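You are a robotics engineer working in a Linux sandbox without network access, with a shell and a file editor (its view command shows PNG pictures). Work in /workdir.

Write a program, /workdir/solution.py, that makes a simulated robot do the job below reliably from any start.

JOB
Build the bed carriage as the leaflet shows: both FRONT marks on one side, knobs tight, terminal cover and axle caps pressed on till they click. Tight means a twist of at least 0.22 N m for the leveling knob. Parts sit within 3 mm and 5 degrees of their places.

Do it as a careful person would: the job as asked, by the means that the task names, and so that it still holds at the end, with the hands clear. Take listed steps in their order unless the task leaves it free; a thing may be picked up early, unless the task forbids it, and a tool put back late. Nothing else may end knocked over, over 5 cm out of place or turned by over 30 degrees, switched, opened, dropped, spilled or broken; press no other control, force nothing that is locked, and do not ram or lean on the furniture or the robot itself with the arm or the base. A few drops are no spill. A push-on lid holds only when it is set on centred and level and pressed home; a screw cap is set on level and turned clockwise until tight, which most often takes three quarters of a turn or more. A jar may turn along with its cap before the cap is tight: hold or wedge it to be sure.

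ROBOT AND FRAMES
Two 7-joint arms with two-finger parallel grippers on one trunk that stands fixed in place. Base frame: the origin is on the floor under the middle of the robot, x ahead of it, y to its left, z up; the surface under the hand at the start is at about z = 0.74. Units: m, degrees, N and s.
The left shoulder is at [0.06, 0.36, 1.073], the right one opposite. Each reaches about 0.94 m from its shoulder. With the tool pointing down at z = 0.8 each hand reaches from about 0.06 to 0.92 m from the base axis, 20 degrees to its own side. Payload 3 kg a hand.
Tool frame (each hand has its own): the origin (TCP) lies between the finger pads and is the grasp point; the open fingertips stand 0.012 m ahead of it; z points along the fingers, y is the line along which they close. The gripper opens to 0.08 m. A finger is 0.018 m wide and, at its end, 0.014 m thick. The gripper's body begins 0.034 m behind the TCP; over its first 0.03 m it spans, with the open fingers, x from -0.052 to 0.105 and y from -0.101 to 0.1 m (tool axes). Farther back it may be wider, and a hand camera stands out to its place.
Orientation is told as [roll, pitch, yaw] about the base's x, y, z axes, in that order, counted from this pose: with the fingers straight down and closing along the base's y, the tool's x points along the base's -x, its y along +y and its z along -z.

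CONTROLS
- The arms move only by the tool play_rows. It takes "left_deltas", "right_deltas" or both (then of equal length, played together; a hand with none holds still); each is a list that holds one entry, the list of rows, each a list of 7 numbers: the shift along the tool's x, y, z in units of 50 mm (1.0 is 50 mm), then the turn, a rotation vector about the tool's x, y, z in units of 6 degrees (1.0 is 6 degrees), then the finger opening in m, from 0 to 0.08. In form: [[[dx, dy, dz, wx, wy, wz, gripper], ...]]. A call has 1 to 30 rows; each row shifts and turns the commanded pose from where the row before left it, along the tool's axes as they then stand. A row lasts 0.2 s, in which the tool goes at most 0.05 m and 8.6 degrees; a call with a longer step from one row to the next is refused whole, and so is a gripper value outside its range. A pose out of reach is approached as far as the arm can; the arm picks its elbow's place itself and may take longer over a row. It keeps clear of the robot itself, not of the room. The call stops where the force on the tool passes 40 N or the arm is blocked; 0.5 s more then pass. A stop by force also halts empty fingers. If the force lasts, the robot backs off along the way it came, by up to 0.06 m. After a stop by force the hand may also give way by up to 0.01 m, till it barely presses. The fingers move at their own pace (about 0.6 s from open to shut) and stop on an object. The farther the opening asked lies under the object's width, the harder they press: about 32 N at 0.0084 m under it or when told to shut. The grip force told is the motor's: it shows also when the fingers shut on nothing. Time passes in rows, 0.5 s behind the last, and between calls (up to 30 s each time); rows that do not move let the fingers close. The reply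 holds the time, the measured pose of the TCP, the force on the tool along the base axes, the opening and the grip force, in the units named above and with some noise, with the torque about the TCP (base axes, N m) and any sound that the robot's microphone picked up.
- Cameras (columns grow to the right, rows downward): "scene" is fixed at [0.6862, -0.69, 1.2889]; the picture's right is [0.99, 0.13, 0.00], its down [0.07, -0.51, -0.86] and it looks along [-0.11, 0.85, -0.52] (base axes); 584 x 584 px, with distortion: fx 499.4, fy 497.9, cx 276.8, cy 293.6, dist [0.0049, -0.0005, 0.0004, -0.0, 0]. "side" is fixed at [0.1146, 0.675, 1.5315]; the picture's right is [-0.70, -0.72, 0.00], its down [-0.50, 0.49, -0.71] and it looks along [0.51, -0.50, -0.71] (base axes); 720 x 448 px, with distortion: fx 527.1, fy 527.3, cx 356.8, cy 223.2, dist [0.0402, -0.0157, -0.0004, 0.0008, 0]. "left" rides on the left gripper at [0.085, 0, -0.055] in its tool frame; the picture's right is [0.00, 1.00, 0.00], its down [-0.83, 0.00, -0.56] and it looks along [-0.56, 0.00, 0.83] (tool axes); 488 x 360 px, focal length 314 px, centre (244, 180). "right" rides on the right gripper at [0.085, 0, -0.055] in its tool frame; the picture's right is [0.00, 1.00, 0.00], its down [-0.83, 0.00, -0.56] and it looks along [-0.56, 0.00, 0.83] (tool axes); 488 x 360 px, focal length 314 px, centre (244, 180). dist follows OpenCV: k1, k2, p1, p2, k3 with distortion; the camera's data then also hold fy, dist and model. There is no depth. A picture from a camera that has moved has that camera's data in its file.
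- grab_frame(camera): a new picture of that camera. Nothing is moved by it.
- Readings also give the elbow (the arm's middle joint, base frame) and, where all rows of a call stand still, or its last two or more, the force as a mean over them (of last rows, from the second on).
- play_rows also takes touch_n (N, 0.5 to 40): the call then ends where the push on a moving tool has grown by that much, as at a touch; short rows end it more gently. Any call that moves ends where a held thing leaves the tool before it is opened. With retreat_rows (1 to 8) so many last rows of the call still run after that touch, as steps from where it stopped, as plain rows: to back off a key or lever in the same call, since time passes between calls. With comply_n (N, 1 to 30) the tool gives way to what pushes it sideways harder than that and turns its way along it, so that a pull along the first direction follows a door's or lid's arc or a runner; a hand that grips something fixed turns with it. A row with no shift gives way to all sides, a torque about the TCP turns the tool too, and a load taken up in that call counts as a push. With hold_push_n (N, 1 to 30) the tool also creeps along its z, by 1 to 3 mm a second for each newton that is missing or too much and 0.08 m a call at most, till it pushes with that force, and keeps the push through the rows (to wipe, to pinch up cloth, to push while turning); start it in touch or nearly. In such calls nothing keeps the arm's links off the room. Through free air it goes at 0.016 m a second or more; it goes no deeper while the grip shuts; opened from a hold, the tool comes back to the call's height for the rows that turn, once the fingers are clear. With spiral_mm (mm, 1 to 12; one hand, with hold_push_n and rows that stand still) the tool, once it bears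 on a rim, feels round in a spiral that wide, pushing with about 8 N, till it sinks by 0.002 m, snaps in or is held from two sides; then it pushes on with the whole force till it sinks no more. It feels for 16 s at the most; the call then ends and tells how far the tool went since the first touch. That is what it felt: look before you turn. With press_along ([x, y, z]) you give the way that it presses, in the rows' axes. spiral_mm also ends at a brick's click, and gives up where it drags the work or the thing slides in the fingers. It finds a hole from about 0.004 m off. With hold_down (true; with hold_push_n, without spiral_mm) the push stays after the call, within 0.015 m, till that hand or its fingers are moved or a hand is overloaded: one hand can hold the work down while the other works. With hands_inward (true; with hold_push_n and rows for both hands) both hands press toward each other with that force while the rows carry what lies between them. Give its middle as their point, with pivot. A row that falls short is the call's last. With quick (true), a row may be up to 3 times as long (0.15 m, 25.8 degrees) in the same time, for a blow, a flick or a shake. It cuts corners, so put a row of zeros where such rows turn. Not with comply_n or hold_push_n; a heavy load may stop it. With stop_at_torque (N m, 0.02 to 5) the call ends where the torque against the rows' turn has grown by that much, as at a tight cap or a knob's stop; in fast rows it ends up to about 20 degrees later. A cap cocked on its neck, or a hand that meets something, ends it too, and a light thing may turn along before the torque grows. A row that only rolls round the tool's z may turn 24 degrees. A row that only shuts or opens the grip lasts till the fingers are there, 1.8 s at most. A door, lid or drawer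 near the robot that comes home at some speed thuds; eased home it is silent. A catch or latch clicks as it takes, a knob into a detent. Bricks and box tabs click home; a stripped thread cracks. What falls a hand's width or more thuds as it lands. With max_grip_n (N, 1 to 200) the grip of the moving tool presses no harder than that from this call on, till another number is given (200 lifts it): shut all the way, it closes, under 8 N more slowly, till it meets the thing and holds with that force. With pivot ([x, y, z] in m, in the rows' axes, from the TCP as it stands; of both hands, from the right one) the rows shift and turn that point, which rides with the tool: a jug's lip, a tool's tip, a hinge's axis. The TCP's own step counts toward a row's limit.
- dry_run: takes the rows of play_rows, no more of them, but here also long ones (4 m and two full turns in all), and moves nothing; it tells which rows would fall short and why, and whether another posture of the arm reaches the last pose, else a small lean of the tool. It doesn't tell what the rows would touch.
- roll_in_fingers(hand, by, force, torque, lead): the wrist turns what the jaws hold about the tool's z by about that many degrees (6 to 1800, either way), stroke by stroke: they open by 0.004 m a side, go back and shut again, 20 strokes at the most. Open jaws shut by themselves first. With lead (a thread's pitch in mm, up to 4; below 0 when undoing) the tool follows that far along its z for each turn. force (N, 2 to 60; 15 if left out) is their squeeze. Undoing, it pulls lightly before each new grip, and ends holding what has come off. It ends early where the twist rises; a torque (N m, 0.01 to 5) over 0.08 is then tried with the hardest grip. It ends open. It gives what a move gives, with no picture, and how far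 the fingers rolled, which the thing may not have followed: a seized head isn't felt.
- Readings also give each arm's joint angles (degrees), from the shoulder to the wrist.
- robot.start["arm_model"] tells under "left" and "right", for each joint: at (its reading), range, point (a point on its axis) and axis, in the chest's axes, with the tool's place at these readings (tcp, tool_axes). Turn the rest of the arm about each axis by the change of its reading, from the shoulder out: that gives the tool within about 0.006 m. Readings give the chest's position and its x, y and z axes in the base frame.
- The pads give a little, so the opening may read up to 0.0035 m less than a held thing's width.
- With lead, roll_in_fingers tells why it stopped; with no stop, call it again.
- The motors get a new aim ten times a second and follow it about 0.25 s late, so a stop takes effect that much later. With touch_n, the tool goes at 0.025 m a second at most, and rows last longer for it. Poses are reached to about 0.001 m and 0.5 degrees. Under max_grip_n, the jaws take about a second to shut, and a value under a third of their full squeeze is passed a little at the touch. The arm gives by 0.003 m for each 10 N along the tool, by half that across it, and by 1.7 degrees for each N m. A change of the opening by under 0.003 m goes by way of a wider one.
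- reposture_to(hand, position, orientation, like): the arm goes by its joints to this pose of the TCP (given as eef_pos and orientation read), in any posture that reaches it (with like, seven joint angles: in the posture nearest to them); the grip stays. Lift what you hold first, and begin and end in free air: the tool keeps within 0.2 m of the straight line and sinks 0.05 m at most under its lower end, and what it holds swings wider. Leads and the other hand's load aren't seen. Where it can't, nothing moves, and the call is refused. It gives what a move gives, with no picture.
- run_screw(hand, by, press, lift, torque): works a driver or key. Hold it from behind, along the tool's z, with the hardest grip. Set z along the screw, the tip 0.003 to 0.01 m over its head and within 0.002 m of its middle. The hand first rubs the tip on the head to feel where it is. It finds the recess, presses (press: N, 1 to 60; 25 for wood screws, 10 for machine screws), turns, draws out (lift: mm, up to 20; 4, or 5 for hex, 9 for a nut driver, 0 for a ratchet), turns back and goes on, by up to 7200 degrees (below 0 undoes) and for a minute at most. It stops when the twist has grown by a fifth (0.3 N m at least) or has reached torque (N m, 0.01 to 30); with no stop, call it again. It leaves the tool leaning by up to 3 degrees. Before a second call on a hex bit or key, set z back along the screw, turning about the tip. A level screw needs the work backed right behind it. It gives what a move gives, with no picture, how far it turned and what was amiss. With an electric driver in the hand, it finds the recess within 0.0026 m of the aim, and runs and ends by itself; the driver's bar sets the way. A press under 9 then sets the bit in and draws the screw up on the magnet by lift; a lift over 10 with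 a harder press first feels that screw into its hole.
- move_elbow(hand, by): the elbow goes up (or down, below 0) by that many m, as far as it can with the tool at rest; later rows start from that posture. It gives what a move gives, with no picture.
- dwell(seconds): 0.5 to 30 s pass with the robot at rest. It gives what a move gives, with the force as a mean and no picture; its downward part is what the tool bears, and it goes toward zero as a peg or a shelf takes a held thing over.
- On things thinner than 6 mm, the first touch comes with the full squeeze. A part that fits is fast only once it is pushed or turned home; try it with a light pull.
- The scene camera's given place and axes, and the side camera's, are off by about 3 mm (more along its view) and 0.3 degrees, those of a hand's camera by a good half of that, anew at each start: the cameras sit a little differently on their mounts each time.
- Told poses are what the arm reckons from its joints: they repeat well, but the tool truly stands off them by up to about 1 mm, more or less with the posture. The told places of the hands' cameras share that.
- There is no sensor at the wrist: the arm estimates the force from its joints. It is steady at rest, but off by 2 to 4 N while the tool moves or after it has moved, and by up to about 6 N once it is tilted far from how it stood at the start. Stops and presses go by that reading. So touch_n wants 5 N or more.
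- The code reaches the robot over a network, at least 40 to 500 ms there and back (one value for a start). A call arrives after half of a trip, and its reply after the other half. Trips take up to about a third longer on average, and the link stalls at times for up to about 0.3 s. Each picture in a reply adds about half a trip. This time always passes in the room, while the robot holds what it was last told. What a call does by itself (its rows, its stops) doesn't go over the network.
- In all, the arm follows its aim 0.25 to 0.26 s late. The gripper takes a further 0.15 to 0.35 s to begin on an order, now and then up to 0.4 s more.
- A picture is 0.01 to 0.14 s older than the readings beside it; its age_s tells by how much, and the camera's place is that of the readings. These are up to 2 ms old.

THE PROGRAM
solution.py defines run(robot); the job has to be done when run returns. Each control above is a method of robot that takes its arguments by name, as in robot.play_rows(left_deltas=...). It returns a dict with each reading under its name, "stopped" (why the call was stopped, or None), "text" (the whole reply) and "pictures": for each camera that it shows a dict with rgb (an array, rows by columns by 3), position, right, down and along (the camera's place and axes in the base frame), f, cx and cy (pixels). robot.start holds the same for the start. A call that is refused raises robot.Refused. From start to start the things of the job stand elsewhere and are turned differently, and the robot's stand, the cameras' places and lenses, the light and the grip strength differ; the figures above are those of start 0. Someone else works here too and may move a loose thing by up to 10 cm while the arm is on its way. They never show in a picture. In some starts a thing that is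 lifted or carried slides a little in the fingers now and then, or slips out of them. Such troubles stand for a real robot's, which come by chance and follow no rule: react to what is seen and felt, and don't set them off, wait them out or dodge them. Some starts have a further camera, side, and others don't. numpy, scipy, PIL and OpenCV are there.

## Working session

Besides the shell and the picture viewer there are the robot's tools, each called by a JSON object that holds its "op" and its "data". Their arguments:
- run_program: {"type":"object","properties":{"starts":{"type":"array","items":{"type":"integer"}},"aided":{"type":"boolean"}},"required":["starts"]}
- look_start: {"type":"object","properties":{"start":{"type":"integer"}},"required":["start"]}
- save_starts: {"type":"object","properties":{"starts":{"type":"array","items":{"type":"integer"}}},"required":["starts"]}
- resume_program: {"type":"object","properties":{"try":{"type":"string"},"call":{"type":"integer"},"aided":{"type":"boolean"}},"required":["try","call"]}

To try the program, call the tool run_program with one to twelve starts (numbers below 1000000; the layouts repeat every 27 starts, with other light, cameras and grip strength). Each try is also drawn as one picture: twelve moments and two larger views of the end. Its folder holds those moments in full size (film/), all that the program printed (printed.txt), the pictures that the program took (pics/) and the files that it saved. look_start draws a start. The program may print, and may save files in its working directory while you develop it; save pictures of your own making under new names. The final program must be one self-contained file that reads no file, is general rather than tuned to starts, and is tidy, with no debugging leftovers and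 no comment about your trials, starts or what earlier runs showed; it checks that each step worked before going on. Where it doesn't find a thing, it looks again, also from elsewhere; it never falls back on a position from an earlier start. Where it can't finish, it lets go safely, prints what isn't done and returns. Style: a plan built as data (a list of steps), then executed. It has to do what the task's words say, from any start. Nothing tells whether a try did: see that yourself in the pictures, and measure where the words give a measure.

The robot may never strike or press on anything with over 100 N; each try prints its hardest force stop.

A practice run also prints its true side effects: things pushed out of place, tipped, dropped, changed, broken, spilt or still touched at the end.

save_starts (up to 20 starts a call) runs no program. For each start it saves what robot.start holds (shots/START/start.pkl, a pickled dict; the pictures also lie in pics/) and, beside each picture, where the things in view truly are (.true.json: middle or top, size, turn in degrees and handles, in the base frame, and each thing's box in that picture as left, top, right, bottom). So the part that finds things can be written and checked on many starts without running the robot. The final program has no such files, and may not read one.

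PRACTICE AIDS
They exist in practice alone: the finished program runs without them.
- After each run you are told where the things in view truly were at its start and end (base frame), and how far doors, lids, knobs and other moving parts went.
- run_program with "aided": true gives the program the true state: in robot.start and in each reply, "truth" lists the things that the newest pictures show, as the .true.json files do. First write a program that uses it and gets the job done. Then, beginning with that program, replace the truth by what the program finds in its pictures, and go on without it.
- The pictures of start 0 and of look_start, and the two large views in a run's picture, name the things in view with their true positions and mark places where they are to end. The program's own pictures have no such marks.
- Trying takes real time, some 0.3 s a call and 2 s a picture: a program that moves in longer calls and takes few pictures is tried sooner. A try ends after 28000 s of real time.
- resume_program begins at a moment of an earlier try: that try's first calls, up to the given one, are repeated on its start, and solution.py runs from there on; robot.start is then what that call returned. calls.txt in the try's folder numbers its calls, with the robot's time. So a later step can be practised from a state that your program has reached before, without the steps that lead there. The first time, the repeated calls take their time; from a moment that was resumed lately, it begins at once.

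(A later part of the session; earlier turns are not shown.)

```bash
cd /workdir && cat src/a_base.py src/b_vision.py
```

```text
"""Builds the bed carriage in the order of its leaflet.

The hand cameras find the bed and the loose parts. For each step of PLAN a grasp is chosen that is in
reach and clear of everything at both ends; the part is picked, measured in the fingers, felt onto its
pin and checked in a new picture. Units: m, degrees and N, except where a number is scaled by MM.
"""
from copy import copy
from dataclasses import dataclass
from functools import cache, partial
from itertools import product
from operator import itemgetter

import cv2
import numpy as np
from scipy.optimize import least_squares
from scipy.spatial.transform import Rotation

MM = 0.001
TABLE = 0.74
BED_TOP = TABLE + 13 * MM
UP = np.array([0.0, 0.0, 1.0])
OUTLOOKS = ((0.17, 10), (0.05, 25), (0.26, 0))      # for sweeps: the camera's distance before the bed, the tool's lean


class Setback(Exception):
    """A step did not go as meant."""


# ---------------------------------------------------------------- geometry

def turn(axes, degrees):
    return Rotation.from_euler(axes, degrees, degrees=True).as_matrix()


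def wrap(degrees, middle=0.0):
    return (degrees - middle + 180) % 360 - 180 + middle


class Pose:
    """A place with axes; called with points, it maps them from its own frame to the outer one."""

    def __init__(self, at=(0, 0, 0), axes=np.eye(3)):
        self.at, self.axes = np.array(at, float), axes

    def __call__(self, points):
        return np.asarray(points) @ self.axes.T + self.at

    def __mul__(self, inner):
        return Pose(self(inner.at), self.axes @ inner.axes)

    def local(self, points):
        return (np.asarray(points) - self.at) @ self.axes

    def inverse(self):
        return Pose(self.local(np.zeros(3)), self.axes.T)

    def shifted(self, by):
        return Pose(self.at + by, self.axes)

    def at_height(self, z):
        return Pose([*self.at[:2], z], self.axes)

    def turned(self, degrees, axis='z'):
        return Pose(self.at, self.axes @ turn(axis, degrees))


def apart(a, b):
    """The level distance between two points."""
    return float(np.hypot(*(np.asarray(a)[:2] - np.asarray(b)[:2])))


def angle(a, b):
    """The angle between two directions."""
    return np.degrees(np.arctan2(np.linalg.norm(np.cross(a, b)), a @ b))


def angle_between(a, b):
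    """The turn from one pose to another."""
    return np.degrees(np.arccos(np.clip((np.sum(a.axes * b.axes) - 1) / 2, -1, 1)))


def rings(*radii_and_heights, centre=(0, 0), count=32):
    """Points on level circles, which are given in mm."""
    angles = np.linspace(0, 2 * np.pi, count, endpoint=False)
    return MM * np.vstack([np.c_[centre[0] + r * np.cos(angles), centre[1] + r * np.sin(angles), np.full(count, z)]
                           for r, z in radii_and_heights])


def patch(x0, x1, y0, y1, z, step=5):
    """Points all over a level rectangle, which is given in mm."""
    xs, ys = (np.linspace(a, b, int(np.ceil(abs(b - a) / step)) + 1) for a, b in ((x0, x1), (y0, y1)))
    return MM * np.array([(x, y, z) for x in xs for y in ys])


def rectangle(x, y):
    return [(x, y), (-x, y), (-x, -y), (x, -y)]


def mirrored(points):
    return np.vstack([points * [x, y, 1] for x in (1, -1) for y in (1, -1)])


# ---------------------------------------------------------------- the parts and their places

STUDS = [(62, 68), (62, -68), (-62, -68), (-62, 68)]
AXLES = [(27, 20), (0, -20), (-27, 20)]

# The top surfaces of the fixtures. The bed's frame lies in its face, with FRONT toward -x.
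NEST = np.vstack([patch(-98, 98, -98, 98, -3, 7), patch(-82, 82, -82, 82, 0, 7), patch(62, 76, -12, 12, 9),
                  mirrored(patch(44, 90.5, 82.5, 90.5, 3)), mirrored(patch(82.5, 90.5, 44, 90.5, 3))]
                 + [rings((2.5, 34), centre=stud) for stud in STUDS])
STAND = np.vstack([patch(-80, 80, -60, 60, 4, 7), mirrored(patch(54, 70, 0, 55, 18))])
STAND_RAILS = 18 * MM
LEAFLET = patch(0, 297, -210, 210, 0, 10) @ turn('y', -56).T    # from the middle of its foot
PLATE_CORNERS = [(74, 80), (50, 80), (50, 27), (-50, 27), (-50, 80), (-74, 80),
                 (-74, -80), (-50, -80), (-50, -27), (50, -27), (50, -80), (74, -80)]


@dataclass(frozen=True, eq=False)
class Kind:
    """A kind of part. Its frame lies in the middle of its underside; its numbers are in mm."""
    name: str
    solid: np.ndarray       # points on its surface
    colour: tuple           # the arguments of View.tint that single it out; None where it has no colour
    size: tuple             # its width along x and y where it is gripped, and the height of its middle
    symmetry: int           # the turn that leaves it the same; 0 if it is round
    tips: tuple             # heights of the fingertips over its underside to choose from
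    shifts: tuple           # how far off its middle it may be gripped
    squeeze: float
    entry: float            # how far it goes on from where it first meets its pin
    mark: float = None      # the radius at which its underside looks unlike its top; None if both are alike
    clicks: bool = False

    @property
    def middle(self):
        return self.size[2] * MM * UP

    @property
    def thickness(self):
        return np.ptp(self.solid, axis=0).min()

    @property
    def hull(self):
        """All that it may rest on: a knob stands on a hub that does not have its colour."""
        return np.vstack([self.solid, [0, 0, 0]])


COVER = Kind('terminal cover', np.vstack([patch(-10.3, 10.3, -15.3, 15.3, z) for z in (0, 13.8)]), (32, 70),
             (21, 31, 7), 180, tips=(3, 7), shifts=(4, 8, 12), squeeze=25, entry=9, mark=5, clicks=True)
SPACER = Kind('silicone spacer', rings((7.85, 0.3), (7.85, 17.7), (3, 18)), (10, 37),
              (16, 16, 9), 0, tips=(5.5, 10), shifts=(3, 6), squeeze=18, entry=34)
PLATE = Kind('carriage plate', np.vstack([mirrored(patch(50, 74, 0, 80, 4)), patch(-50, 50, -27, 27, 4)]
                                         + [rings((2.5, 29), (5, 10), centre=axle) for axle in AXLES]), None,
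             (148, 54, 2), 360, tips=(-7, -3, 0.7), shifts=(12, 24), squeeze=200, entry=16)
KNOB = Kind('leveling knob', rings((17.4, 4.6), (17.4, 13.8), (10, 14), (3, 14)), (200, 240, 0.2),
            (36, 36, 9.2), 0, tips=(3, 7), shifts=(3, 6), squeeze=30, entry=6, mark=4.5)
WHEEL = Kind('guide wheel', rings((9.7, 0), (12, 2.5), (12, 7.5), (9.7, 10), (3, 10)), None,
             (24, 24, 5), 0, tips=(2.5, 5), shifts=(3, 6), squeeze=25, entry=19)
CAP = Kind('axle cap', rings((6.8, 0), (6.8, 9.8), (3.6, 13.5)), (-25, 16),
           (14, 14, 6), 0, tips=(2.5, 5), shifts=(3, 6), squeeze=25, entry=8.5, mark=1, clicks=True)
SMALL_KINDS = (COVER, SPACER, KNOB, WHEEL, CAP)
GENTLE = 6              # the squeeze with which small parts are carried
THREAD = 5.5 * MM       # how far a knob runs down its stud until it is tight,
RUN_DOWN = 2200         # and about how far it turns for that


@dataclass(frozen=True)
class Step:
    action: str         # the method of Builder that carries it out
    kind: Kind = None
    seat: tuple = None  # mm in the bed's frame

    def __str__(self):
        what = f'{self.kind.name} at {self.seat[:2]}' if self.seat else f'{self.kind.name}s' if self.kind else 'table'
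        return f"{self.action.replace('_', ' ')} the {what}"


PLAN = ([Step('survey'), Step('mount', COVER, (69, 0, 0))]
        + [Step('mount', SPACER, (*stud, 0)) for stud in STUDS]
        + [Step('bring_in', kind) for kind in (KNOB, WHEEL, CAP)]
        + [Step('mount', PLATE, (0, 0, 18))]
        + [Step(action, KNOB, (*stud, 28)) for stud in STUDS for action in ('mount', 'tighten')]
        + [Step('mount', WHEEL, (*axle, 28)) for axle in AXLES]
        + [Step('mount', CAP, (*axle, 38.5)) for axle in AXLES])
MOUNTINGS = [step for step in PLAN if step.action == 'mount']


# ---------------------------------------------------------------- pictures

CAMERA = Pose([0.085, 0, -0.055], turn('y', -34.22) @ turn('z', 90))    # in the tool's frame

# Edges of the open pads in the tool's frame, each as start, end and the way to its dark side.
PAD_EDGES = MM * np.array([edge for s in (1, -1) for edge in (
    [[9, s * 49.3, 8], [9, s * 49.3, -3], [0, -s, 0]], [[7, s * 50.05, -4], [-7, s * 50.05, -4], [0, -s, 0]],
    [[9, s * 42, 9.15], [9, s * 46.5, 9.15], [0, 0, -1]], [[-9, s * 42, -5.4], [-9, s * 46.5, -5.4], [1, 0, 0]])])


class View:
    """A picture with its camera's pose, and where known with the opening of the fingers and the pose of the bed."""

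    def __init__(self, picture, mount=(0, 0, 0), gain=(1, 1, 1), opening=None, bed=None):
        self.rgb = picture['rgb'] * np.float32(gain)
        self.light = self.rgb.mean(axis=2)
        self.hsv = cv2.cvtColor(cv2.GaussianBlur(self.rgb, (0, 0), 0.6), cv2.COLOR_RGB2HSV)
        axes = np.array([picture['right'], picture['down'], picture['along']]).T
        self.eye = Pose(picture['position'], axes) * Pose(mount)
        self.focus, self.centre = picture['f'], np.array([picture['cx'], picture['cy']]) - 0.5
        self.opening, self.bed = opening, bed
        self.fields = {}

    def project(self, points):
        local = self.eye.local(points)
        return self.centre + self.focus * local[..., :2] / np.maximum(local[..., 2:], MM)

    def rays(self, pixels):
        return (np.asarray(pixels) - self.centre) / self.focus @ self.eye.axes[:, :2].T + self.eye.axes[:, 2]

    def onto(self, pixels, z):
        rays = self.rays(pixels)
        return self.eye.at + rays * (z - self.eye.at[2]) / np.minimum(rays[..., 2:], -MM)

    def sees(self, pixels):
        seen = ((pixels > 2) & (pixels < np.array(self.light.shape[::-1]) - 3)).all(axis=-1)
        if self.opening is not None:
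            seen &= (pixels[..., 1] < 256) | (abs(pixels[..., 0] - self.centre[0]) < 1500 * self.opening - 12)
        return seen

    def within(self, points):
        """Which pixels lie within the outline of these points."""
        inside = np.zeros(self.light.shape, np.uint8)
        pixels = self.project(points[self.eye.local(points)[:, 2] > 0.02])
        return cv2.fillConvexPoly(inside, cv2.convexHull(np.int32(pixels)), 1) if len(pixels) else inside

    def tint(self, first, last, pale=0.35):
        """How clearly each pixel has a hue between these two and is more than pale, from 0 to 1."""
        hue, saturation, value = cv2.split(self.hsv)
        return (((hue - first) % 360 < last - first) * np.clip(saturation / pale - 1, 0, 1)
                * np.minimum(saturation * value / 24, 1))

    def coolness(self):
        red, green, blue = cv2.split(cv2.GaussianBlur(self.rgb, (0, 0), 1))
        return (2 * blue - red - green) / (2 * blue + red + green + 1)

    def darkness(self):
        """Which pixels are as dark as the plate."""
        return self.hsv[..., 2] < 0.3 * np.median(self.hsv[..., 2])

    def greyness(self):
        """From -1 where a pixel is as warm in colour as the table to 1 where it is white or grey; 0 on the plate."""
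        coolness = self.coolness()
        return np.clip((coolness - np.median(coolness)) / 0.03 - 1, -1, 1) * ~self.darkness()

    def whiteness(self):
        """How clearly each pixel is light, and either over the bed or cooler in colour than the table near it."""
        width = int(0.08 * self.focus / (self.eye.at[2] - TABLE)) | 1
        plain = np.float32((self.hsv[..., 1] < 0.4) & (self.light > 0.48 * np.percentile(self.light, 85)))
        coolness = self.coolness()
        total, weight = (cv2.blur(image, (width, width)) for image in (plain * coolness, plain))
        over_bed = self.within(self.bed(patch(-95, 95, -95, 95, -3, 10))) if self.bed else 0
        return plain * np.clip((coolness - (total - 0.005) / (weight + 0.05)) / 0.04, over_bed, 1)

    def field(self, kind):
        """An image that is high on parts of this kind and falls off at their outline."""
        if kind not in self.fields:
            self.fields[kind] = (-np.log(self.hsv[..., 2] + 25) if kind is PLATE
                                 else self.whiteness() if kind is WHEEL else self.tint(*kind.colour))
        return self.fields[kind]

    def filling(self, kind, pose):
        """How fully a small part's colour fills its outline at this pose, and how fully a border round it."""
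        pixels = self.project(pose(kind.solid))
        corner, size = pixels.min(axis=0) - 6, np.int32(np.minimum(np.ptp(pixels, axis=0), 300)) + 13
        inside = np.zeros(size[::-1], np.float32)
        cv2.fillConvexPoly(inside, cv2.convexHull(np.int32(np.round(16 * (pixels - corner)))), 1, shift=4)
        window = corner + np.mgrid[:size[0], :size[1]].T
        seen, colour = self.sees(window), sample(self.field(kind), window) > 0.5
        return tuple((area * seen * colour).sum() / max((area * seen).sum(), 1)
                     for area in (inside, cv2.dilate(inside, None, iterations=5) - inside))

    def covers(self, points, pixel):
        """Whether the pixel lies within the hull of these points."""
        hull = cv2.convexHull(self.project(points).astype(np.float32))
        return cv2.pointPolygonTest(hull, tuple(map(float, pixel)), False) > 0


def sample(image, pixels):
    return cv2.remap(image, pixels.astype(np.float32), None, cv2.INTER_LINEAR, borderMode=cv2.BORDER_REPLICATE)


def edge_points(view, pose, edges, spacing):
    """Points along straight edges (start, end, outward), with their outward normals in the picture."""
    rows = np.array([(a + t * (b - a), b - a, out) for a, b, out in edges
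                     for t in np.linspace(0, 1, int(np.linalg.norm(b - a) / spacing) + 2)])
    points, along, outward = rows.transpose(1, 0, 2)
    pixels = view.project(pose(points))
    normals = (view.project(pose(points + MM * along)) - pixels)[:, ::-1] * [1, -1]
    normals /= np.linalg.norm(normals, axis=1, keepdims=True) + 1e-12
    side = ((view.project(pose(points + MM * outward)) - pixels) * normals).sum(axis=1, keepdims=True)
    return points, normals * np.sign(side)


def polygon_edges(corners):
    corners = MM * np.c_[corners, np.zeros(len(corners))]
    return [np.array([a + 0.06 * (b - a), b + 0.06 * (a - b), np.cross(b - a, UP)])
            for a, b in zip(corners, np.roll(corners, -1, axis=0))]


def bed_outline(view, pose):
    return edge_points(view, pose, polygon_edges(rectangle(81, 81)), 3 * MM)


def plate_outline(view, pose):
    """Of each side of the plate, the lower edge shows where the side faces the camera, else the upper."""
    eye, edges = pose.local(view.eye.at), polygon_edges(PLATE_CORNERS)
    for edge in edges:
        edge[:2, 2] = 0 if (eye - edge[0]) @ edge[2] > 0 else 4 * MM
    return edge_points(view, pose, edges, 3 * MM)


def hull_outline(solid, view, pose):
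    pixels = view.project(pose(solid))
    start = cv2.convexHull(pixels.astype(np.float32), returnPoints=False)[:, 0]
    end = np.roll(start, -1)
    lengths = np.linalg.norm(pixels[end] - pixels[start], axis=1)
    marks = (np.arange(48) + 0.5) / 48 * lengths.sum()
    side = np.searchsorted(lengths.cumsum(), marks)
    rest = ((lengths.cumsum()[side] - marks) / lengths[side])[:, None]
    normals = (pixels[end] - pixels[start])[side, ::-1] * [1, -1] / lengths[side, None]
    return solid[start[side]] * rest + solid[end[side]] * (1 - rest), normals


def fit(sights, outline, guess, spread, reaches=(8, 4, 2), least=0.2):
    """Moves a pose until its outline lies on the edges in some (view, field) pairs.

    spread tells how far the guess may be off: mm along and degrees about its own axes, 0 for not at all.
    Returns the pose and the share of the visible outline that lies on an edge.
    """
    spread = np.array(spread, float)
    free = spread > 0

    def posed(x):
        change = np.zeros(6)
        change[free] = x * spread[free]
        return guess * Pose(change[:3] * MM, Rotation.from_rotvec(change[3:], degrees=True).as_matrix())

    def misses(x):
        pose = posed(x)
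        return np.concatenate([((view.project(pose(points)) - edge) * normals).sum(axis=1)
                               for view, points, edge, normals in matches] + [x])

    x = np.zeros(free.sum())
    for reach in reaches:
        matches, visible, offsets = [], 0, np.arange(-reach, reach + 0.1, 0.25)
        for view, field in sights:
            points, normals = outline(view, posed(x))
            pixels = view.project(posed(x)(points))
            probes = pixels[:, None] + offsets[:, None] * normals[:, None]
            drop = sum(np.sign(k) * sample(field, probes - k * normals[:, None]) for k in (1.5, 0.75, -0.75, -1.5)) / 2
            best = drop.argmax(axis=1)
            good = view.sees(pixels) & (drop.max(axis=1) > least) & (best > 0) & (best < len(offsets) - 1)
            visible += view.sees(pixels).sum()
            matches.append((view, points[good], probes[good, best[good]], normals[good]))
        x = least_squares(misses, x, loss='cauchy', f_scale=max(0.7, reach / 4), xtol=1e-3, ftol=1e-4).x
    return posed(x), (abs(misses(x)[:-len(x)]) < 1.3).sum() / max(visible, 24)


def calibrate(picture):
    """A hand camera's offset on its mount and its white balance, from the open fingers in its picture."""
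    view = View(picture)
    view.eye = CAMERA
    pads, _ = fit([(view, np.log(view.light + 20))], lambda v, pose: edge_points(v, pose, PAD_EDGES, 0.5 * MM),
                  Pose(), (3, 3, 3, 0, 0, 0), (14, 8, 3, 2), 0.15)
    white = np.median(np.vstack([view.rgb[330:345, 25:45], view.rgb[330:345, -45:-25]]), axis=(0, 1))
    return -pads.at @ CAMERA.axes, white.mean() / white


def level_grid(centre, half_x, half_y, z, step):
    x, y = np.meshgrid(np.arange(-half_x, half_x, step), np.arange(-half_y, half_y, step), indexing='ij')
    return np.stack([centre[0] + x, centre[1] + y, np.full(x.shape, z)], axis=-1)


def from_above(views, field_of, grid):
    """The mean of a field over the views that show each point of a level grid; 0 where none does."""
    total, count = np.zeros(grid.shape[:2], np.float32), np.zeros(grid.shape[:2], np.float32)
    for view in views:
        pixels = view.project(grid)
        total += view.sees(pixels) * sample(np.float32(field_of(view)), pixels)
        count += view.sees(pixels)
    return total / np.maximum(count, 1)


def match_shape(evidence, grid, corners, yaws):
    """Where a polygon (mm) best covers positive evidence and has negative evidence round it."""
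    step = grid[1, 0, 0] - grid[0, 0, 0]
    half = int((np.linalg.norm(corners, axis=1).max() + 16) * MM / step)
    results = []
    for yaw in yaws:
        inside = np.zeros((2 * half + 1,) * 2, np.float32)
        polygon = half + np.array(corners) @ turn('z', yaw)[:2, :2].T * MM / step
        cv2.fillPoly(inside, [np.int32(np.round(16 * polygon[:, ::-1]))], 1, shift=4)
        border = cv2.dilate(inside, None, iterations=int(12 * MM / step)) - inside
        scores = cv2.filter2D(evidence, -1, inside / inside.sum() - border / border.sum(),
                              borderType=cv2.BORDER_CONSTANT) / 2
        best = np.unravel_index(scores.argmax(), scores.shape)
        results.append((Pose(grid[best], turn('z', yaw)), scores[best]))
    return max(results, key=lambda result: result[1])


def lettered_side(views, pose, yaws, lettering):
    """The pose, turned by the one of these yaws that puts white letters where FRONT is printed."""
    def whiteness(yaw):
        spots = [(view, view.project(pose.turned(yaw)(lettering))) for view in views]
        levels = np.concatenate([sample(view.rgb.min(axis=2), pixels[None])[0][view.sees(pixels)]
                                 for view, pixels in spots])
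        return np.percentile(levels, 80) if len(levels) > 20 else 45
    return pose.turned(max(yaws, key=whiteness))


def spot_bed(views):
    """Roughly where the red bed lies in its green nest, or None."""
    grid = level_grid((0.7, 0), 0.4, 0.5, BED_TOP, 4 * MM)
    evidence = from_above(views, lambda view: view.tint(-25, 12) - 2 * view.tint(85, 160), grid)
    pose, score = match_shape(evidence, grid, rectangle(81, 81), range(-45, 45, 5))
    return pose if score > 0.35 else None


def fit_bed(views, guess, spread, reaches=(8, 4, 2)):
    sights = [(view, np.clip(view.rgb[..., 0] - view.rgb[..., 1], 0, None) / 80) for view in views]
    return fit(sights, bed_outline, guess, spread, reaches)


def fit_plate(views, guess, spread=(15, 15, 12, 6, 6, 6), reaches=(12, 8, 4, 2, 2)):
    return fit([(view, view.field(PLATE)) for view in views], plate_outline, guess, spread, reaches, 0.3)


def find_plate(views, around):
    """The pose of the loose plate, or None."""
    grids = [level_grid(around, 0.3, 0.72, TABLE + height * MM, 3 * MM) for height in (8, 20, 32, 46)]
    rough, score = max((match_shape(from_above(views, lambda view: 2.0 * view.darkness() - 1, grid), grid,
                                    PLATE_CORNERS, range(0, 180, 6)) for grid in grids), key=lambda match: match[1])
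    if score < 0.3:
        return None
    views = sorted(views, key=lambda view: apart(view.eye.at, rough.at))[:3]
    pose, share = max((fit_plate(views, rough.shifted(-PLATE.middle).turned(tilt, axis))
                       for tilt, axis in [(0, 'x'), *product((12, -12), 'xy')]), key=lambda result: result[1])
    return lettered_side(views, pose, (0, 180), patch(-65, -59, -16, 16, 4, 1)) if share > 0.6 else None


def find_stand(views, around):
    """The pose of the grey stand, which the plate may partly hide, or None."""
    grid = level_grid(around - (0.04, 0, 0), 0.15, 0.55, TABLE + 8 * MM, 2 * MM)
    pose, score = match_shape(from_above(views, View.greyness, grid), grid, rectangle(79, 59), range(-90, 90, 3))
    return pose.at_height(TABLE) if score > 0.3 else None


def find_leaflet(views, around):
    """The pose of the leaflet that leans behind the work, or None."""
    grid = level_grid(around + (0.22, 0, 0), 0.13, 0.55, TABLE, 3 * MM)
    strip, score = match_shape(from_above(views, View.greyness, grid), grid, rectangle(15, 210), range(-30, 31, 2))
    edges = MM * np.array([[(0, -205, 0), (0, 205, 0), (0, 0, -1)]]
                          + [[(3, y, 5), (34, y, 50), (0, y, 0)] for y in (210, -210)])
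    pose, share = fit([(view, view.greyness()) for view in views], lambda v, p: edge_points(v, p, edges, 4 * MM),
                      strip * Pose([-15 * MM, 0, 0]), (10, 20, 0, 0, 0, 3), (20, 10, 4, 2), 0.4)
    return pose if score > 0.1 and share > 0.3 else None


def spot_patches(view, kind, masks):
    """The middle pixels of the patches that have about the colour and size of such a part, outside some hulls."""
    shown = np.uint8(view.field(kind) > 0.5)
    for points in masks:
        shown &= 1 - view.within(points)
    width = int(3 * MM * view.focus / (view.eye.at[2] - TABLE)) | 1
    _, _, stats, middles = cv2.connectedComponentsWithStats(cv2.morphologyEx(shown, cv2.MORPH_OPEN, np.ones((width,) * 2)))
    patches = []
    for (left, top, across, down, area), pixel in zip(stats[1:], middles[1:]):
        outline = view.project(view.onto(pixel, TABLE) + kind.solid).astype(np.float32)
        if (0.22 < area / max(cv2.contourArea(cv2.convexHull(outline)), 1) < 6
                and view.sees(np.array([(left, top), (left, top + down), (left + across, top + down)])).all()):
            patches.append(pixel)
    return patches


def fit_small(views, kind, guess, across, up=0, tilt=0):
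    """Like fit, for a small part; the figure that it returns also tells how well the part's colour fills it."""
    lie = Pose(-guess.axes @ kind.middle, guess.axes)
    yaw = 20 if kind.symmetry or abs(guess.axes[2, 2]) < 0.99 else 0
    middle, share = fit([(view, view.field(kind)) for view in views], partial(hull_outline, lie(kind.solid)),
                        Pose(guess(kind.middle)), (across, across, up, tilt, tilt, yaw))
    return middle * lie, (share + np.mean([np.subtract(*view.filling(kind, middle * lie)) for view in views])) / 2


def flutes(view, knob):
    """How the 20 flutes round a knob's top stand, as a complex number that turns once for each flute."""
    knob, _ = fit_small([view], KNOB, knob, 1.5, 3)
    pixels = np.array([view.project(knob(rings((radius, 13.6), count=240))) for radius in np.arange(15.5, 19.6, 0.25)])
    blue = sample(view.rgb[..., 2] - view.rgb[..., 0], pixels)
    rim = blue.mean(axis=0) / max(np.median(blue[0]), 1)
    ripple = (rim - np.mean([np.roll(rim, k) for k in range(-6, 6)], axis=0)) * view.sees(pixels[-1])
    return np.fft.fft(ripple)[20] / len(ripple)


def underside_shows(view, kind, pose):
    """From 1 where the part's underside is seen as it should be at this pose to -1 where its top is; else 0."""
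    facing = 1 - angle(-pose.axes[:, 2], view.eye.at - pose.at) / 80
    if kind.mark is None or facing <= 0:
        return 0.0
    mark, body = (view.project(pose(points))[None] for points in (rings((kind.mark, 0)), kind.solid * (0.85, 0.85, 1)))
    value = view.hsv[..., 2]
    unlike = (sample(view.field(kind), mark) < 0.5) | (sample(value, mark) < 0.65 * np.percentile(sample(value, body), 70))
    return min(1.0, 3 * facing) * (2 * unlike.mean() - 1)


def triangulate(views, patches, near):
    """The point near another on which patches of several views agree best, and the views that show it."""
    points = np.array([view.onto(pixel, TABLE + height * MM) for view, pixels in zip(views, patches)
                       for pixel in pixels for height in range(4, 66)]).reshape(-1, 3)
    if not len(points):
        return near, []
    misses = np.array([np.linalg.norm(view.project(points)[:, None] - np.reshape(pixels, (-1, 2)), axis=2)
                       .min(axis=1, initial=14) for view, pixels in zip(views, patches)])
    best = (misses.sum(axis=0) + np.hypot(*(points - near)[:, :2].T) / (5 * MM)).argmin()
    return points[best], [view for view, miss in zip(views, misses[:, best]) if miss < 14]


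def make_out(views, patches, kind, near):
    """The pose of a small part that lies anyhow near a point, from the patches in several views; or None."""
    middle, views = triangulate(views, patches, near)
    if len(views) < 2:
        return None

    def placed(yaw, tilt, spin):
        axes = turn('ZYZ', [yaw, tilt, spin])
        return Pose(middle - axes @ kind.middle, axes)

    def judge(pose, quality):
        return quality + 0.3 * np.mean([underside_shows(view, kind, pose) for view in views])

    results = []
    for tilt in (0, 35, 90, 145, 180)[:3 if kind.mark is None else 5]:
        guesses = [placed(yaw, tilt, spin) for yaw in range(0, 360 if tilt % 180 or kind.symmetry else 1, 20)
                   for spin in range(0, kind.symmetry or 1, 90)]
        guesses.sort(key=lambda pose: -judge(pose, np.mean([np.subtract(*view.filling(kind, pose)) for view in views])))
        for guess in guesses[:4]:
            rests = tilt % 90 == 0
            pose, quality = fit_small(views, kind, guess, 5, 5, 0 if rests else 15)
            results.append((judge(pose, quality) + rests * (0.1 if kind.colour else 0.2), quality, pose))
    _, quality, pose = max(results, key=lambda result: result[0])
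    over_table = pose(kind.hull)[:, 2].min() - TABLE
    return pose.shifted(-over_table * (abs(over_table) < 3 * MM) * UP) if quality > 0.48 else None
```

```bash
cd /workdir && cat src/c_world.py src/d_hand.py
```

```text
# ---------------------------------------------------------------- what lies where

@dataclass(eq=False)
class Thing:
    kind: Kind
    pose: Pose
    known: bool = True          # how it lies has been made out
    distance: float = np.inf    # from the nearest camera that showed it well
    trusted: bool = False       # it has been seen from several sides, and no hand has gone for it since

    @property
    def middle(self):
        return self.pose(self.kind.middle)

    @property
    def tilt(self):
        return angle(self.pose.axes[:, 2], UP)

    @property
    def upright(self):
        return self.tilt < (40 if self.kind is PLATE else 8)

    def points(self, scale=1.0):
        return self.pose(self.kind.middle + scale * (self.kind.solid - self.kind.middle))


class Bench:
    """What is known of the table: the fixtures, the loose parts and those already mounted."""

    def __init__(self, bed):
        self.bed = bed
        self.stand = None
        self.leaflet = None
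        self.ground = bed(NEST)     # points that are known to lie over the table
        self.loose = []
        self.mounted = {}           # by their seats

    def seat(self, step):
        return self.bed * Pose(MM * np.array(step.seat))

    def parts(self, kind):
        return [thing for thing in self.loose if thing.kind is kind]

    def wanted(self, kind):
        """How many parts of this kind are still to be mounted."""
        return sum(step.kind is kind and step.seat not in self.mounted for step in MOUNTINGS)

    def finished(self):
        """The bench as it will be once the carriage is built."""
        bench = copy(self)
        bench.loose, bench.mounted = [], {step.seat: Thing(step.kind, self.seat(step)) for step in MOUNTINGS}
        return bench

    def doubtful(self, kind):
        """What may be the parts of a small kind that are missing, the likeliest first."""
        parts = self.parts(kind)
        if kind is PLATE or sum(thing.known for thing in parts) >= self.wanted(kind):
            return []
        return sorted((thing for thing in parts if not thing.known),
                      key=lambda thing: (thing.distance, apart(thing.pose.at, self.bed.at)))

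    def tall_things(self):
        return self.leaflet.shifted([-4 * MM, 0, 0])(LEAFLET) if self.leaflet else np.zeros((0, 3))

    def obstacles(self, but=None):
        """Points on and under all that a hand has to keep clear of."""
        things = [thing for thing in self.loose + list(self.mounted.values())
                  if thing is not but and (thing.kind is not WHEEL or thing.distance < np.inf)]
        tops = np.vstack([self.bed(NEST), self.tall_things()] + ([self.stand(STAND)] if self.stand else [])
                         + [thing.points() for thing in things])
        below = np.vstack([tops[::2] - depth * MM * UP for depth in (18, 36, 54)])
        return np.vstack([tops, below[below[:, 2] > BED_TOP + 3 * MM]])

    def is_uncovered(self, thing):
        """Whether a thing can be lifted without taking the plate along."""
        over = [plate.points() - thing.middle for plate in self.parts(PLATE) if plate is not thing]
        return not any(((np.hypot(*points[:, :2].T) < (thing.kind.size[0] / 2 + 2) * MM) & (points[:, 2] > 0)).any()
                       for points in over)

    def way_out(self, thing):
        """The least level shift that brings a small thing out from under what is mounted."""
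        over = np.vstack([np.zeros((0, 3))] + [other.points() for other in self.mounted.values()]) - thing.middle
        over = over[over[:, 2] > thing.kind.middle[2], :2]
        radius = np.hypot(*(thing.points() - thing.middle)[:, :2].T).max()
        shifts = sorted(level_grid((0, 0), 30 * MM, 30 * MM, 0, 3 * MM).reshape(-1, 3), key=np.linalg.norm)
        clear = (shift for shift in shifts if np.hypot(*(over - shift[:2]).T).min(initial=1) > radius + MM)
        return next(clear, shifts[0]).round(4) * (thing.kind is not PLATE)

    def patches(self, view, kind):
        """The middle pixels of what may be loose parts of a small kind."""
        masks = [thing.points(1.3) for thing in self.mounted.values() if thing.kind is kind]
        masks += [self.leaflet(LEAFLET)] if self.leaflet else []
        masks += [self.bed(patch(-84, 84, -84, 84, 0, 12))] if kind is CAP else []
        masks += [self.stand(STAND)] if kind is WHEEL and self.stand else []
        return [pixel for pixel in spot_patches(view, kind, masks)
                if (abs(view.onto(pixel, TABLE) - self.bed.at)[:2] < (0.34, 0.66)).all()]

    def take_stock(self, views):
        """Brings all loose parts up to date from a sweep, and returns those that it shows well."""
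        self.loose = [thing for thing in self.loose if thing.known and thing.kind is not PLATE]
        plate = find_plate(views, self.bed.at) if self.wanted(PLATE) else None
        seen = [Thing(PLATE, plate)] if plate else []
        self.loose += seen
        seen += [thing for view in views for thing in self.notice(view)]
        for thing in self.loose:
            thing.known &= thing in seen
        return seen

    def notice(self, view):
        """Brings the small loose parts up to date from a picture, and returns those that it shows well."""
        seen = []
        for kind in filter(self.wanted, SMALL_KINDS):
            missed = self.parts(kind)
            for pixel in self.patches(view, kind):
                thing = next((thing for thing in missed if view.covers(thing.points(1.2), pixel)), None)
                if thing:
                    missed.remove(thing)
                else:
                    thing = Thing(kind, Pose(view.onto(pixel, TABLE + kind.middle[2]) - kind.middle), known=False)
                    self.loose.append(thing)
                if self.update(thing, view):
                    seen.append(thing)
            complete = not self.doubtful(kind)
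            for thing in self.parts(kind):
                if thing in missed and self.shows(view, thing) or complete and thing.distance == np.inf:
                    self.loose.remove(thing)
        return seen

    @staticmethod
    def update(thing, view):
        """Corrects a thing's place from a picture; returns whether the picture shows it as it is thought to lie."""
        if thing.kind is PLATE:
            thing.pose, share = fit_plate([view], thing.pose, (4, 4, 2, 1, 1, 2))
            return share > 0.55
        yaws = range(0, 1 if thing.known else thing.kind.symmetry or 1, 45)
        pose, quality = max((fit_small([view], thing.kind, thing.pose.turned(yaw), 7) for yaw in yaws), key=itemgetter(1))
        distance = np.linalg.norm(pose.at - view.eye.at)
        if quality > 0.5 and distance < max(thing.distance, 0.23):
            thing.pose, thing.distance = pose, distance
        return quality > (0.5 if thing.upright else 0.35)

    def shows(self, view, thing):
        """Whether this thing would have to be seen in a picture."""
        blinds = [self.bed(NEST)] + [other.points() for other in self.parts(PLATE) + list(self.mounted.values())]
        return (np.linalg.norm(thing.pose.at - view.eye.at) < 0.2 and view.sees(view.project(thing.points(1.4))).all()
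                and not any(view.covers(points, view.project(thing.middle)) for points in blinds))

    def free_places(self, thing, near):
        """Poses at which a part can be set down upright with room round it, the nearest to a point first."""
        obstacles = self.obstacles(but=thing)
        places = []
        if thing.kind is PLATE and self.stand:
            others = np.vstack([self.bed(NEST)] + [other.points() for other in self.loose if other is not thing])
            for y, yaw in product((0, 20, -20, 35), (0, 180)):
                place = (self.stand * Pose([0, y * MM, STAND_RAILS])).turned(yaw)
                if (abs(place.local(others)[:, :2]) > (0.09, 0.095)).any(axis=1).all():
                    places.append(place)
        ground = cv2.convexHull(np.float32(self.ground[:, :2]))
        room = np.array([0.095, 0.1]) if thing.kind is PLATE else np.array([0.045, 0.045])
        grid = level_grid(self.bed.at, 0.25, 0.55, TABLE, 0.015).reshape(-1, 3)
        for at in sorted(grid, key=lambda at: apart(at, near)):
            place = Pose(at, self.bed.axes)
            if (cv2.pointPolygonTest(ground, tuple(at[:2]), True) > room[0] - 0.04
                    and all(apart(at, other.at) > 0.03 for other in places)
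                    and (abs(place.local(obstacles)[:, :2]) > room).any(axis=1).all()):
                places.append(place)
                if len(places) >= 16:
                    break
        return places


# ---------------------------------------------------------------- the hands

DOWN = np.diag([-1.0, 1.0, -1.0])
CRUISE = TABLE + 0.095      # height of the TCP at which a hand and its load pass over the work
UPPER_ARM, FOREARM = 0.327, 0.393
STRETCH = 0.716             # the farthest that a wrist gets from its shoulder
ROOM = 2.5 * MM             # the least room that a hand needs beside it
PLAY = 9 * MM               # how much wider than a part the fingers open round it


def tool_axes(yaw=0.0, lean=0.0):
    """The tool pointing down; a positive lean lifts its camera's side."""
    return turn('xyz', [0, lean, yaw]) @ DOWN


def gripper_boxes(inner, outer):
    """The half of the gripper at y > 0, as (low, high) corners; its pad sweeps between two openings."""
    near, far = inner / MM / 2, outer / MM / 2
    return MM * np.array([
        [(-9, near, -4), (9, far + 14, 12)], [(-10, near, -14), (10, far + 21, -4)],    # pad, slanted shank
        [(-11, near, -36), (11, far + 29, -14)], [(-22, -1, -55), (22, 102, -34)],      # finger's root, palm
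        [(-33, -1, -110), (33, 105, -55)], [(-55, -1, -280), (55, 95, -107)],           # housing, wrist
        [(-53, -1, -80), (-30, 30, -41)], [(30, -1, -95), (107, 25, -45)]])             # sensor, camera


def room_around(tool, boxes, obstacles):
    """The gap between the gripper at this pose and the nearest obstacle. Less of it is needed below than beside."""
    heights = (boxes * (1, 0, 1) * tool.axes[2]).min(axis=1).sum(axis=1) - boxes[:, 1, 1] * abs(tool.axes[2, 1])
    if tool.at[2] + heights.min() < TABLE:
        return -1.0
    local = tool.local(obstacles - 2 * MM * UP)
    local[:, 1] = abs(local[:, 1])
    local = local[(local < (0.12, 0.12, 0.025)).all(axis=1) & (local[:, 0] > -0.07)][:, None]
    return np.maximum(boxes[:, 0] - local, local - boxes[:, 1]).max(axis=2).min(initial=0.012)


class Hand:
    """One arm with its gripper and camera."""

    def __init__(self, robot, side):
        self.robot, self.side = robot, side
        self.sign = 1 if side == 'left' else -1
        self.shoulder = np.array([0.06, 0.36 * self.sign, 1.073])
        self.rest = Pose([0.645, 0.5 * self.sign, 1.0], DOWN)
        self.mount, self.gain = calibrate(robot.start['pictures'][side])
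        self.read(robot.start)
        self.aim, self.gap = self.pose, 0.08    # the commanded pose and opening
        self.load = None                        # the thing in its fingers, posed in the tool's frame
        self.heard_click = False
        self.mishaps = []                       # poses at which something went wrong

    @property
    def resting(self):
        return np.linalg.norm(self.aim.at - self.rest.at) < 0.01

    @property
    def wound(self):
        """How far the upper arm has rolled from its place with the elbow on top."""
        return abs(self.joints[2])

    def read(self, reply):
        self.pose = Pose(reply[f'{self.side}_eef_pos'], turn('xyz', reply[f'{self.side}_orientation']) @ DOWN)
        self.opening, self.joints = reply[f'{self.side}_opening'], reply[f'{self.side}_joint angles']
        self.text = reply.get('text', '')

    def look(self, bed=None):
        picture = self.robot.grab_frame(camera=self.side)['pictures'][self.side]
        return View(picture, self.mount, self.gain, self.opening, bed)

    def bearing(self, at):
        return np.degrees(np.arctan2(at[1] - self.shoulder[1], at[0] - self.shoulder[0]))

    def angles(self, pose):
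        """Roll, pitch and yaw, with the yaw counted the way that the wrist gets there."""
        x, y, z = (pose.axes @ DOWN).T
        roll, pitch, yaw = np.degrees([np.arctan2(y[2], z[2]), -np.arcsin(x[2]), np.arctan2(x[1], x[0])])
        return np.array([roll, pitch, wrap(yaw, self.bearing(pose.at) - 45 * self.sign)])

    def twist(self, pose):
        return (self.angles(pose)[2] - self.bearing(pose.at)) * self.sign

    def stretch(self, pose):
        wrist = pose.local(self.shoulder) + (0, 0, 0.207)
        return np.hypot(wrist[2], np.hypot(*wrist[:2]) - 0.088)

    def wrist(self, pose):
        """The angles of the last two joints at this pose, with the elbow on top."""
        along = pose.axes[:, 2]
        forearm = flange = pose.at - 0.207 * along - self.shoulder
        for _ in range(3):
            outward = forearm - forearm @ along * along
            outward *= np.sign(outward[:2] @ flange[:2] + 1e-9) / (np.linalg.norm(outward) + 1e-9)
            centre = flange - 0.088 * outward
            span, level = np.linalg.norm(centre), np.hypot(*centre[:2])
            bent = np.arccos(min((span ** 2 + FOREARM ** 2 - UPPER_ARM ** 2) / (2 * span * FOREARM), 1))
            slope = np.arctan2(centre[2], level) - bent - np.radians(12)
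            forearm = np.append(centre[:2] / level * np.cos(slope), np.sin(slope))
        x, y, _ = outward @ pose.axes
        return (np.degrees(np.arctan2(forearm @ outward, forearm @ along)),
                wrap(np.degrees(np.arctan2(-y, -x)) * self.sign, self.twist(pose)))

    def reaches(self, pose):
        if self.stretch(pose) > STRETCH or pose.at[1] * self.sign < -0.24 or not -205 <= self.twist(pose) <= 92:
            return False
        bend, roll = self.wrist(pose)
        return bend > -20 and -205 <= roll <= 100

    def effort(self, pose):
        """How awkward a pose is for this arm, how much of a turn it takes to get there, and how it did there."""
        mishaps = sum(apart(pose.at, other.at) < 0.02 and angle_between(pose, other) < 20 for other in self.mishaps)
        return (abs(self.twist(pose)) / 120 + abs(self.angles(pose)[2] - self.angles(self.aim)[2]) / 400
                + max(0, self.stretch(pose) - 0.7) / 0.008 + max(0, 15 - self.wrist(pose)[0]) / 8 + 2 * mishaps)

    def path(self, poses, pace=0.045):
        """The poses, a row apart, from the commanded one through these."""
        result = []
        for a, b in zip([self.aim] + poses, poses):
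            start, change = self.angles(a), self.angles(b) - self.angles(a)
            count = int(np.ceil(max(np.linalg.norm(b.at - a.at) / pace, np.linalg.norm(change) / 7.5) - 1e-6))
            result += [Pose(a.at + (b.at - a.at) * k / count, turn('xyz', start + change * k / count) @ DOWN)
                       for k in range(1, count + 1)]
        return result

    def rows(self, poses, gap=None, pace=0.045):
        """Rows through these poses, which count as commanded from here on."""
        self.gap = self.gap if gap is None else gap
        rows = []
        for pose in self.path(poses, pace):
            step = self.aim.inverse() * pose
            rows.append([*step.at / 0.05, *Rotation.from_matrix(step.axes).as_rotvec(degrees=True) / 6, self.gap])
            self.aim = pose
        return rows

    def play(self, rows, **options):
        """Plays rows and returns why they were stopped, if they were."""
        for first in range(0, len(rows), 30):
            batch = np.array(rows[first:first + 30], float).tolist()
            reply = self.robot.play_rows(**{f'{self.side}_deltas': [batch]}, **options)
            self.read(reply)
            self.heard_click |= 'snap' in self.text or 'click' in self.text
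            if reply['stopped'] or 'hold_push_n' in options:
                self.aim = self.pose
            if self.load and ('left the tool' in self.text or self.opening < 5 * MM):
                kind, self.load, self.aim = self.load.kind, None, self.pose
                raise Setback(f'the {kind.name} left the fingers')
            if reply['stopped']:
                return reply['stopped']
        return None

    def move(self, rows):
        """Plays rows through free air, and makes up for what the tool then stands off its aim."""
        goal = self.aim
        stopped = self.play(rows)
        if not stopped and self.is_off(goal, 1):
            self.aim = self.pose
            stopped = self.play(self.rows([goal], pace=0.025))
        if stopped or self.is_off(goal, 2):
            self.mishaps.append(goal)
            raise Setback(f"the {self.side} hand did not get to its place: {stopped or 'out of reach'}")
        self.aim = goal.shifted(0.3 * (self.pose.at - goal.at))

    def is_off(self, pose, slack):
        return np.linalg.norm(pose.at - self.pose.at) > slack * 2.5 * MM or angle_between(pose, self.pose) > slack * 1.5

    def unwind(self):
        """At rest, gets the arm back into its plain posture."""
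        self.robot.move_elbow(hand=self.side, by=0.3)
        self.read(self.robot.reposture_to(hand=self.side, position=self.rest.at.tolist(), orientation=[0, 0, 0],
                                          like=[-13, 13, 0, 114, 0, 53, -13]))
        self.aim = self.rest

    def feel(self, poses, force, pace):
        """Moves slowly through these poses; returns whether a touch ended it."""
        return bool(self.play(self.rows(poses, pace=pace), touch_n=force))

    def search(self, force, spiral):
        """Presses down and feels round for a pin; returns whether the held part is caught on one."""
        self.play([[0] * 6 + [self.gap]] * 3, hold_push_n=force, spiral_mm=spiral,
                  press_along=(-UP @ self.aim.axes).tolist())
        return 'held from two sides' in self.text

    def shut(self, force):
        self.gap = 0
        self.play([[0] * 7], max_grip_n=force)

    def let_go(self, gap=None):
        self.gap, self.load = gap or min(self.opening + PLAY, 0.08), None
        self.play([[0] * 6 + [self.gap]])


# ---------------------------------------------------------------- choosing grasps

@dataclass(frozen=True)
class Grip:
    """A way to hold an upright part. The tool leans about the line along which its fingers close."""
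    kind: Kind
    yaw: float
    lean: float
    shift: float
    tip: float

    @property
    def width(self):
        return self.kind.size[self.yaw % 180 == 0] * MM

    @property
    def cost(self):
        return (abs(self.lean) / 8 + abs(self.shift) / self.kind.size[0] * 7 + self.kind.tips.index(self.tip) / 2
                + (self.yaw == 90))

    def tools(self, part, yaws):
        """The tool's poses for a part at this pose, turned by each of these yaws."""
        height = self.tip + 12 * np.cos(np.radians(self.lean)) + 9 * abs(np.sin(np.radians(self.lean)))
        hold = Pose([self.shift * MM, 0, height * MM], tool_axes(0, self.lean))
        return [part.turned(self.yaw + yaw) * hold for yaw in yaws]


def grips_for(kind):
    yaws = {0: (0,), 180: (0, 90), 360: (0, 180)}[kind.symmetry]
    shifts = [0] + [sign * shift for shift in kind.shifts for sign in (1, -1)]
    leans = (0, -10, 10, -15, 15, -20, 20, 25, 30, 35, 40, 45)
    return sorted((Grip(kind, *choice) for choice in product(yaws, leans, shifts, kind.tips)),
                  key=lambda grip: grip.cost)


@dataclass
class Transfer:
    """How one hand takes a thing elsewhere: the width that it grips, and the tool's poses at both ends."""
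    hand: Hand
    thing: Thing
    width: float
    start: Pose
    end: Pose
    cost: float
    tidy: bool = True       # the thing is upright in the fingers, and so it is known how it comes to stand


def nearby(obstacles, at):
    return obstacles[np.hypot(*(obstacles - at)[:, :2].T) < 0.25]


def best_stance(hand, tools, width, obstacles):
    """The easiest of these poses that is in reach and has room, with its cost; or (None, infinity)."""
    boxes = gripper_boxes(width, width + PLAY)
    best, least = None, np.inf
    for cost, tool in sorted(((hand.effort(tool), tool) for tool in tools if hand.reaches(tool)), key=itemgetter(0)):
        if cost >= least:
            break
        room = room_around(tool, boxes, obstacles)
        cost += max(0, 7 * MM - room) / (2 * MM)
        if room >= ROOM and cost < least:
            best, least = tool, cost
    return best, least


def plan_transfer(bench, hands, things, place):
    """The easiest way to take one of these upright things to a place, or None."""
    best = None
    for thing in filter(bench.is_uncovered, things):
        obstacles, yaws = bench.obstacles(but=thing), range(0, 360, thing.kind.symmetry or 15)
        at_start, at_end = nearby(obstacles, thing.pose.at), nearby(obstacles, place.at)
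        able = [hand for hand in hands if max(apart(hand.shoulder, pose.at) for pose in (thing.pose, place)) < 0.92]
        for grip, hand in product(grips_for(thing.kind), able):
            cost = grip.cost + apart(thing.pose.at, place.at) + 0.5 * hand.resting
            if best and cost >= best.cost:
                continue
            start, start_cost = best_stance(hand, grip.tools(thing.pose, yaws), grip.width, at_start)
            end, end_cost = best_stance(hand, grip.tools(place, yaws) if start else [], grip.width, at_end)
            if end and (best is None or cost + start_cost + end_cost < best.cost):
                best = Transfer(hand, thing, grip.width, start, end, cost + start_cost + end_cost)
    return best


def plan_relay(bench, hands, thing, seat=None):
    """A way to move an upright thing to a free place, from which it can be taken to a seat if one is given."""
    near = thing.pose.at if seat is None else (thing.pose.at + seat.at) / 2 - (0.15, 0, 0)
    places = [place for place in bench.free_places(thing, near) if apart(place.at, thing.pose.at) > 0.04]
    for place in places:
        if seat is None or plan_transfer(bench, hands, [Thing(thing.kind, place)], seat):
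            transfer = plan_transfer(bench, hands, [thing], place)
            if transfer:
                return transfer
    return None


def level_grasps(thing):
    """Frames at a thing's middle, z up and y the line that fingers close on; with its width there, and if aslant."""
    kind, axes = thing.kind, thing.pose.axes
    if kind.symmetry:
        lines = [(axes[:, 0], kind.size[0]), (axes[:, 1], kind.size[1])]
    elif abs(axes[2, 2]) > 0.99:
        lines = [(turn('z', yaw)[:, 1], kind.size[0]) for yaw in range(0, 180, 15)]
    else:
        lines = [(np.cross(axes[:, 2], UP), kind.size[0])]
    lines.append((axes[:, 2], kind.solid[:, 2].max() / MM))
    square = [(Pose(thing.middle, turn('z', np.degrees(np.arctan2(line[1], line[0])) + side)), width * MM, False)
              for line, width in lines if abs(line[2]) < 0.45 for side in (90, -90)]
    frames = [Pose(thing.middle, turn('z', yaw)) for yaw in range(0, 360, 15) if len(square) < 24]
    return square + [(frame, round(2 * abs(frame.local(thing.points())[:, 1]).max(), 3), True) for frame in frames]


def plan_tipping(bench, hands, thing):
    """A way to take a thing that lies anyhow to a free place, if it can be so that it is nearer to upright; or None.

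    The tool takes it leaning one way and lets go leaning the other, which turns it by up to a right angle.
    Where it is hemmed in, the fingers may close on it aslant and it is only carried.
    """
    kind, obstacles, margin = thing.kind, bench.obstacles(but=thing), 1.5 * MM * UP
    places = bench.free_places(thing, bench.bed.at + (-0.08, np.copysign(0.2, thing.pose.at[1] - bench.bed.at[1]), 0))
    at_start = nearby(obstacles, thing.pose.at)

    def hold(lean, offset):
        return Pose(-margin, tool_axes(0, lean)) * Pose([-offset[0] * MM, 0, -offset[1] * MM])

    @cache
    def start_for(hand, frame, width, lean, offset):
        return best_stance(hand, [frame * hold(lean, offset)], width, at_start)

    @cache
    def end_for(hand, height, width, lean, offset):
        for place, lift in product(places[:8], (0, 2, 4)):
            tools = [place.shifted((height + lift) * MM * UP).turned(yaw) * hold(lean, offset) for yaw in range(0, 360, 30)]
            end, cost = best_stance(hand, tools, width, nearby(obstacles, place.at))
            if end:
                return end, cost + lift / 3
        return None, np.inf

    choices, leans = [], (-35, -30, -25, -20, -10, 0, 15, 30, 40, 45, 50, 55)
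    for (frame, width, aslant), first, last in product(level_grasps(thing), leans, leans):
        if aslant and first != last:
            continue
        axes = turn('y', last - first) @ frame.axes.T @ thing.pose.axes
        tilt = angle(axes[:, 2], UP)
        tilt = min(tilt, 180 - tilt) if kind.mark is None else tilt
        rest = 90 * round(tilt / 90)
        if abs(tilt - rest) <= (13 if rest else 30) or first == last:
            height = -round(min((kind.hull - kind.middle) @ axes[2]) / MM)
            cost = (rest / 9 + abs(tilt - rest) / 5 + (abs(first) + abs(last)) / 60
                    + (26 if aslant else 20 * (rest > thing.tilt - 20 > 0)))
            choices += [(cost + abs(x) / 4 + z / 2, frame, width, first, last, (x, z), height)
                        for x, z in product((0, 3, -3, 6, -6, 7.5, -7.5), (4, 7, 9.5, 11.5))]
    best = None
    for (cost, frame, width, first, last, offset, height), hand in product(sorted(choices, key=itemgetter(0)), hands):
        if best and cost >= best.cost - 1:
            break
        start, start_cost = start_for(hand, frame, width, first, offset)
        end, end_cost = end_for(hand, height, width, last, offset) if start else (None, np.inf)
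        if end and (best is None or cost + start_cost + end_cost < best.cost):
            best = Transfer(hand, thing, width, start.shifted(margin), end.shifted(margin),
                            cost + start_cost + end_cost, tidy=False)
    return best


def plan_move(bench, hands, thing, seat=None):
    """A way to take any thing to a free place, or None."""
    if thing.upright and plan_transfer(bench, hands, [thing], thing.pose):
        return plan_relay(bench, hands, thing, seat)
    return plan_tipping(bench, hands, thing) if thing.kind is not PLATE and bench.is_uncovered(thing) else None


def plan_looks(bench, hands, thing):
    """Up to three (hand, pose) from which a thing is seen close by, from directions as unlike as can be."""
    obstacles = nearby(bench.obstacles(but=thing), thing.pose.at)
    around, boxes, options = obstacles - thing.middle, gripper_boxes(0, 0.08), []
    for hand, yaw, lean, distance in product(hands, range(0, 360, 20), (-10, 5, 25), (0.14, 0.2)):
        axes = tool_axes(yaw, lean)
        tool = Pose(thing.middle - axes @ CAMERA([0, -0.01, distance]), axes)
        if hand.reaches(tool) and room_around(tool, boxes, obstacles) > 10 * MM:
            way = (tool(CAMERA.at) - thing.middle) / distance
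            hidden = ((around @ way > 8 * MM) & (np.linalg.norm(np.cross(around, way), axis=1) < 7 * MM)).any()
            options.append((hand, tool, way, 4 * hand.effort(tool) + 200 * distance + 40 * hidden))
    chosen = []
    for _ in range(3 if options else 0):
        chosen.append(min(options, key=lambda option: option[3] + 12 * sum(option[0] is not other[0] for other in chosen)
                          - min([60] + [angle(option[2], other[2]) for other in chosen])))
    return sorted((option[:2] for option in chosen), key=lambda look: (look[0].resting, look[0].twist(look[1])))


def plan_strokes(hand, knob, obstacles):
    """The tool's pose at the start of a clockwise stroke on a knob, and that stroke's sweep; or (None, 0)."""
    best, sweep = None, 0
    for lean in (0, 10, -10, 15, 20, 25, 30, 35):
        grip, first, run = Grip(KNOB, 0, lean, 0, KNOB.tips[0]), None, 0
        boxes = gripper_boxes(grip.width, grip.width + PLAY)
        top = hand.bearing(knob) + (90 if hand.sign > 0 else 200)
        for tool in grip.tools(Pose(knob), top - np.arange(0, 291, 5)):
            if hand.reaches(tool) and room_around(tool, boxes, obstacles) >= ROOM:
                first, run = (first, run + 5) if first else (tool, 0)
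                if sweep < run <= 285:
                    best, sweep = first, run
            else:
                first = None
        if sweep >= 100:
            break
    return best, sweep
```

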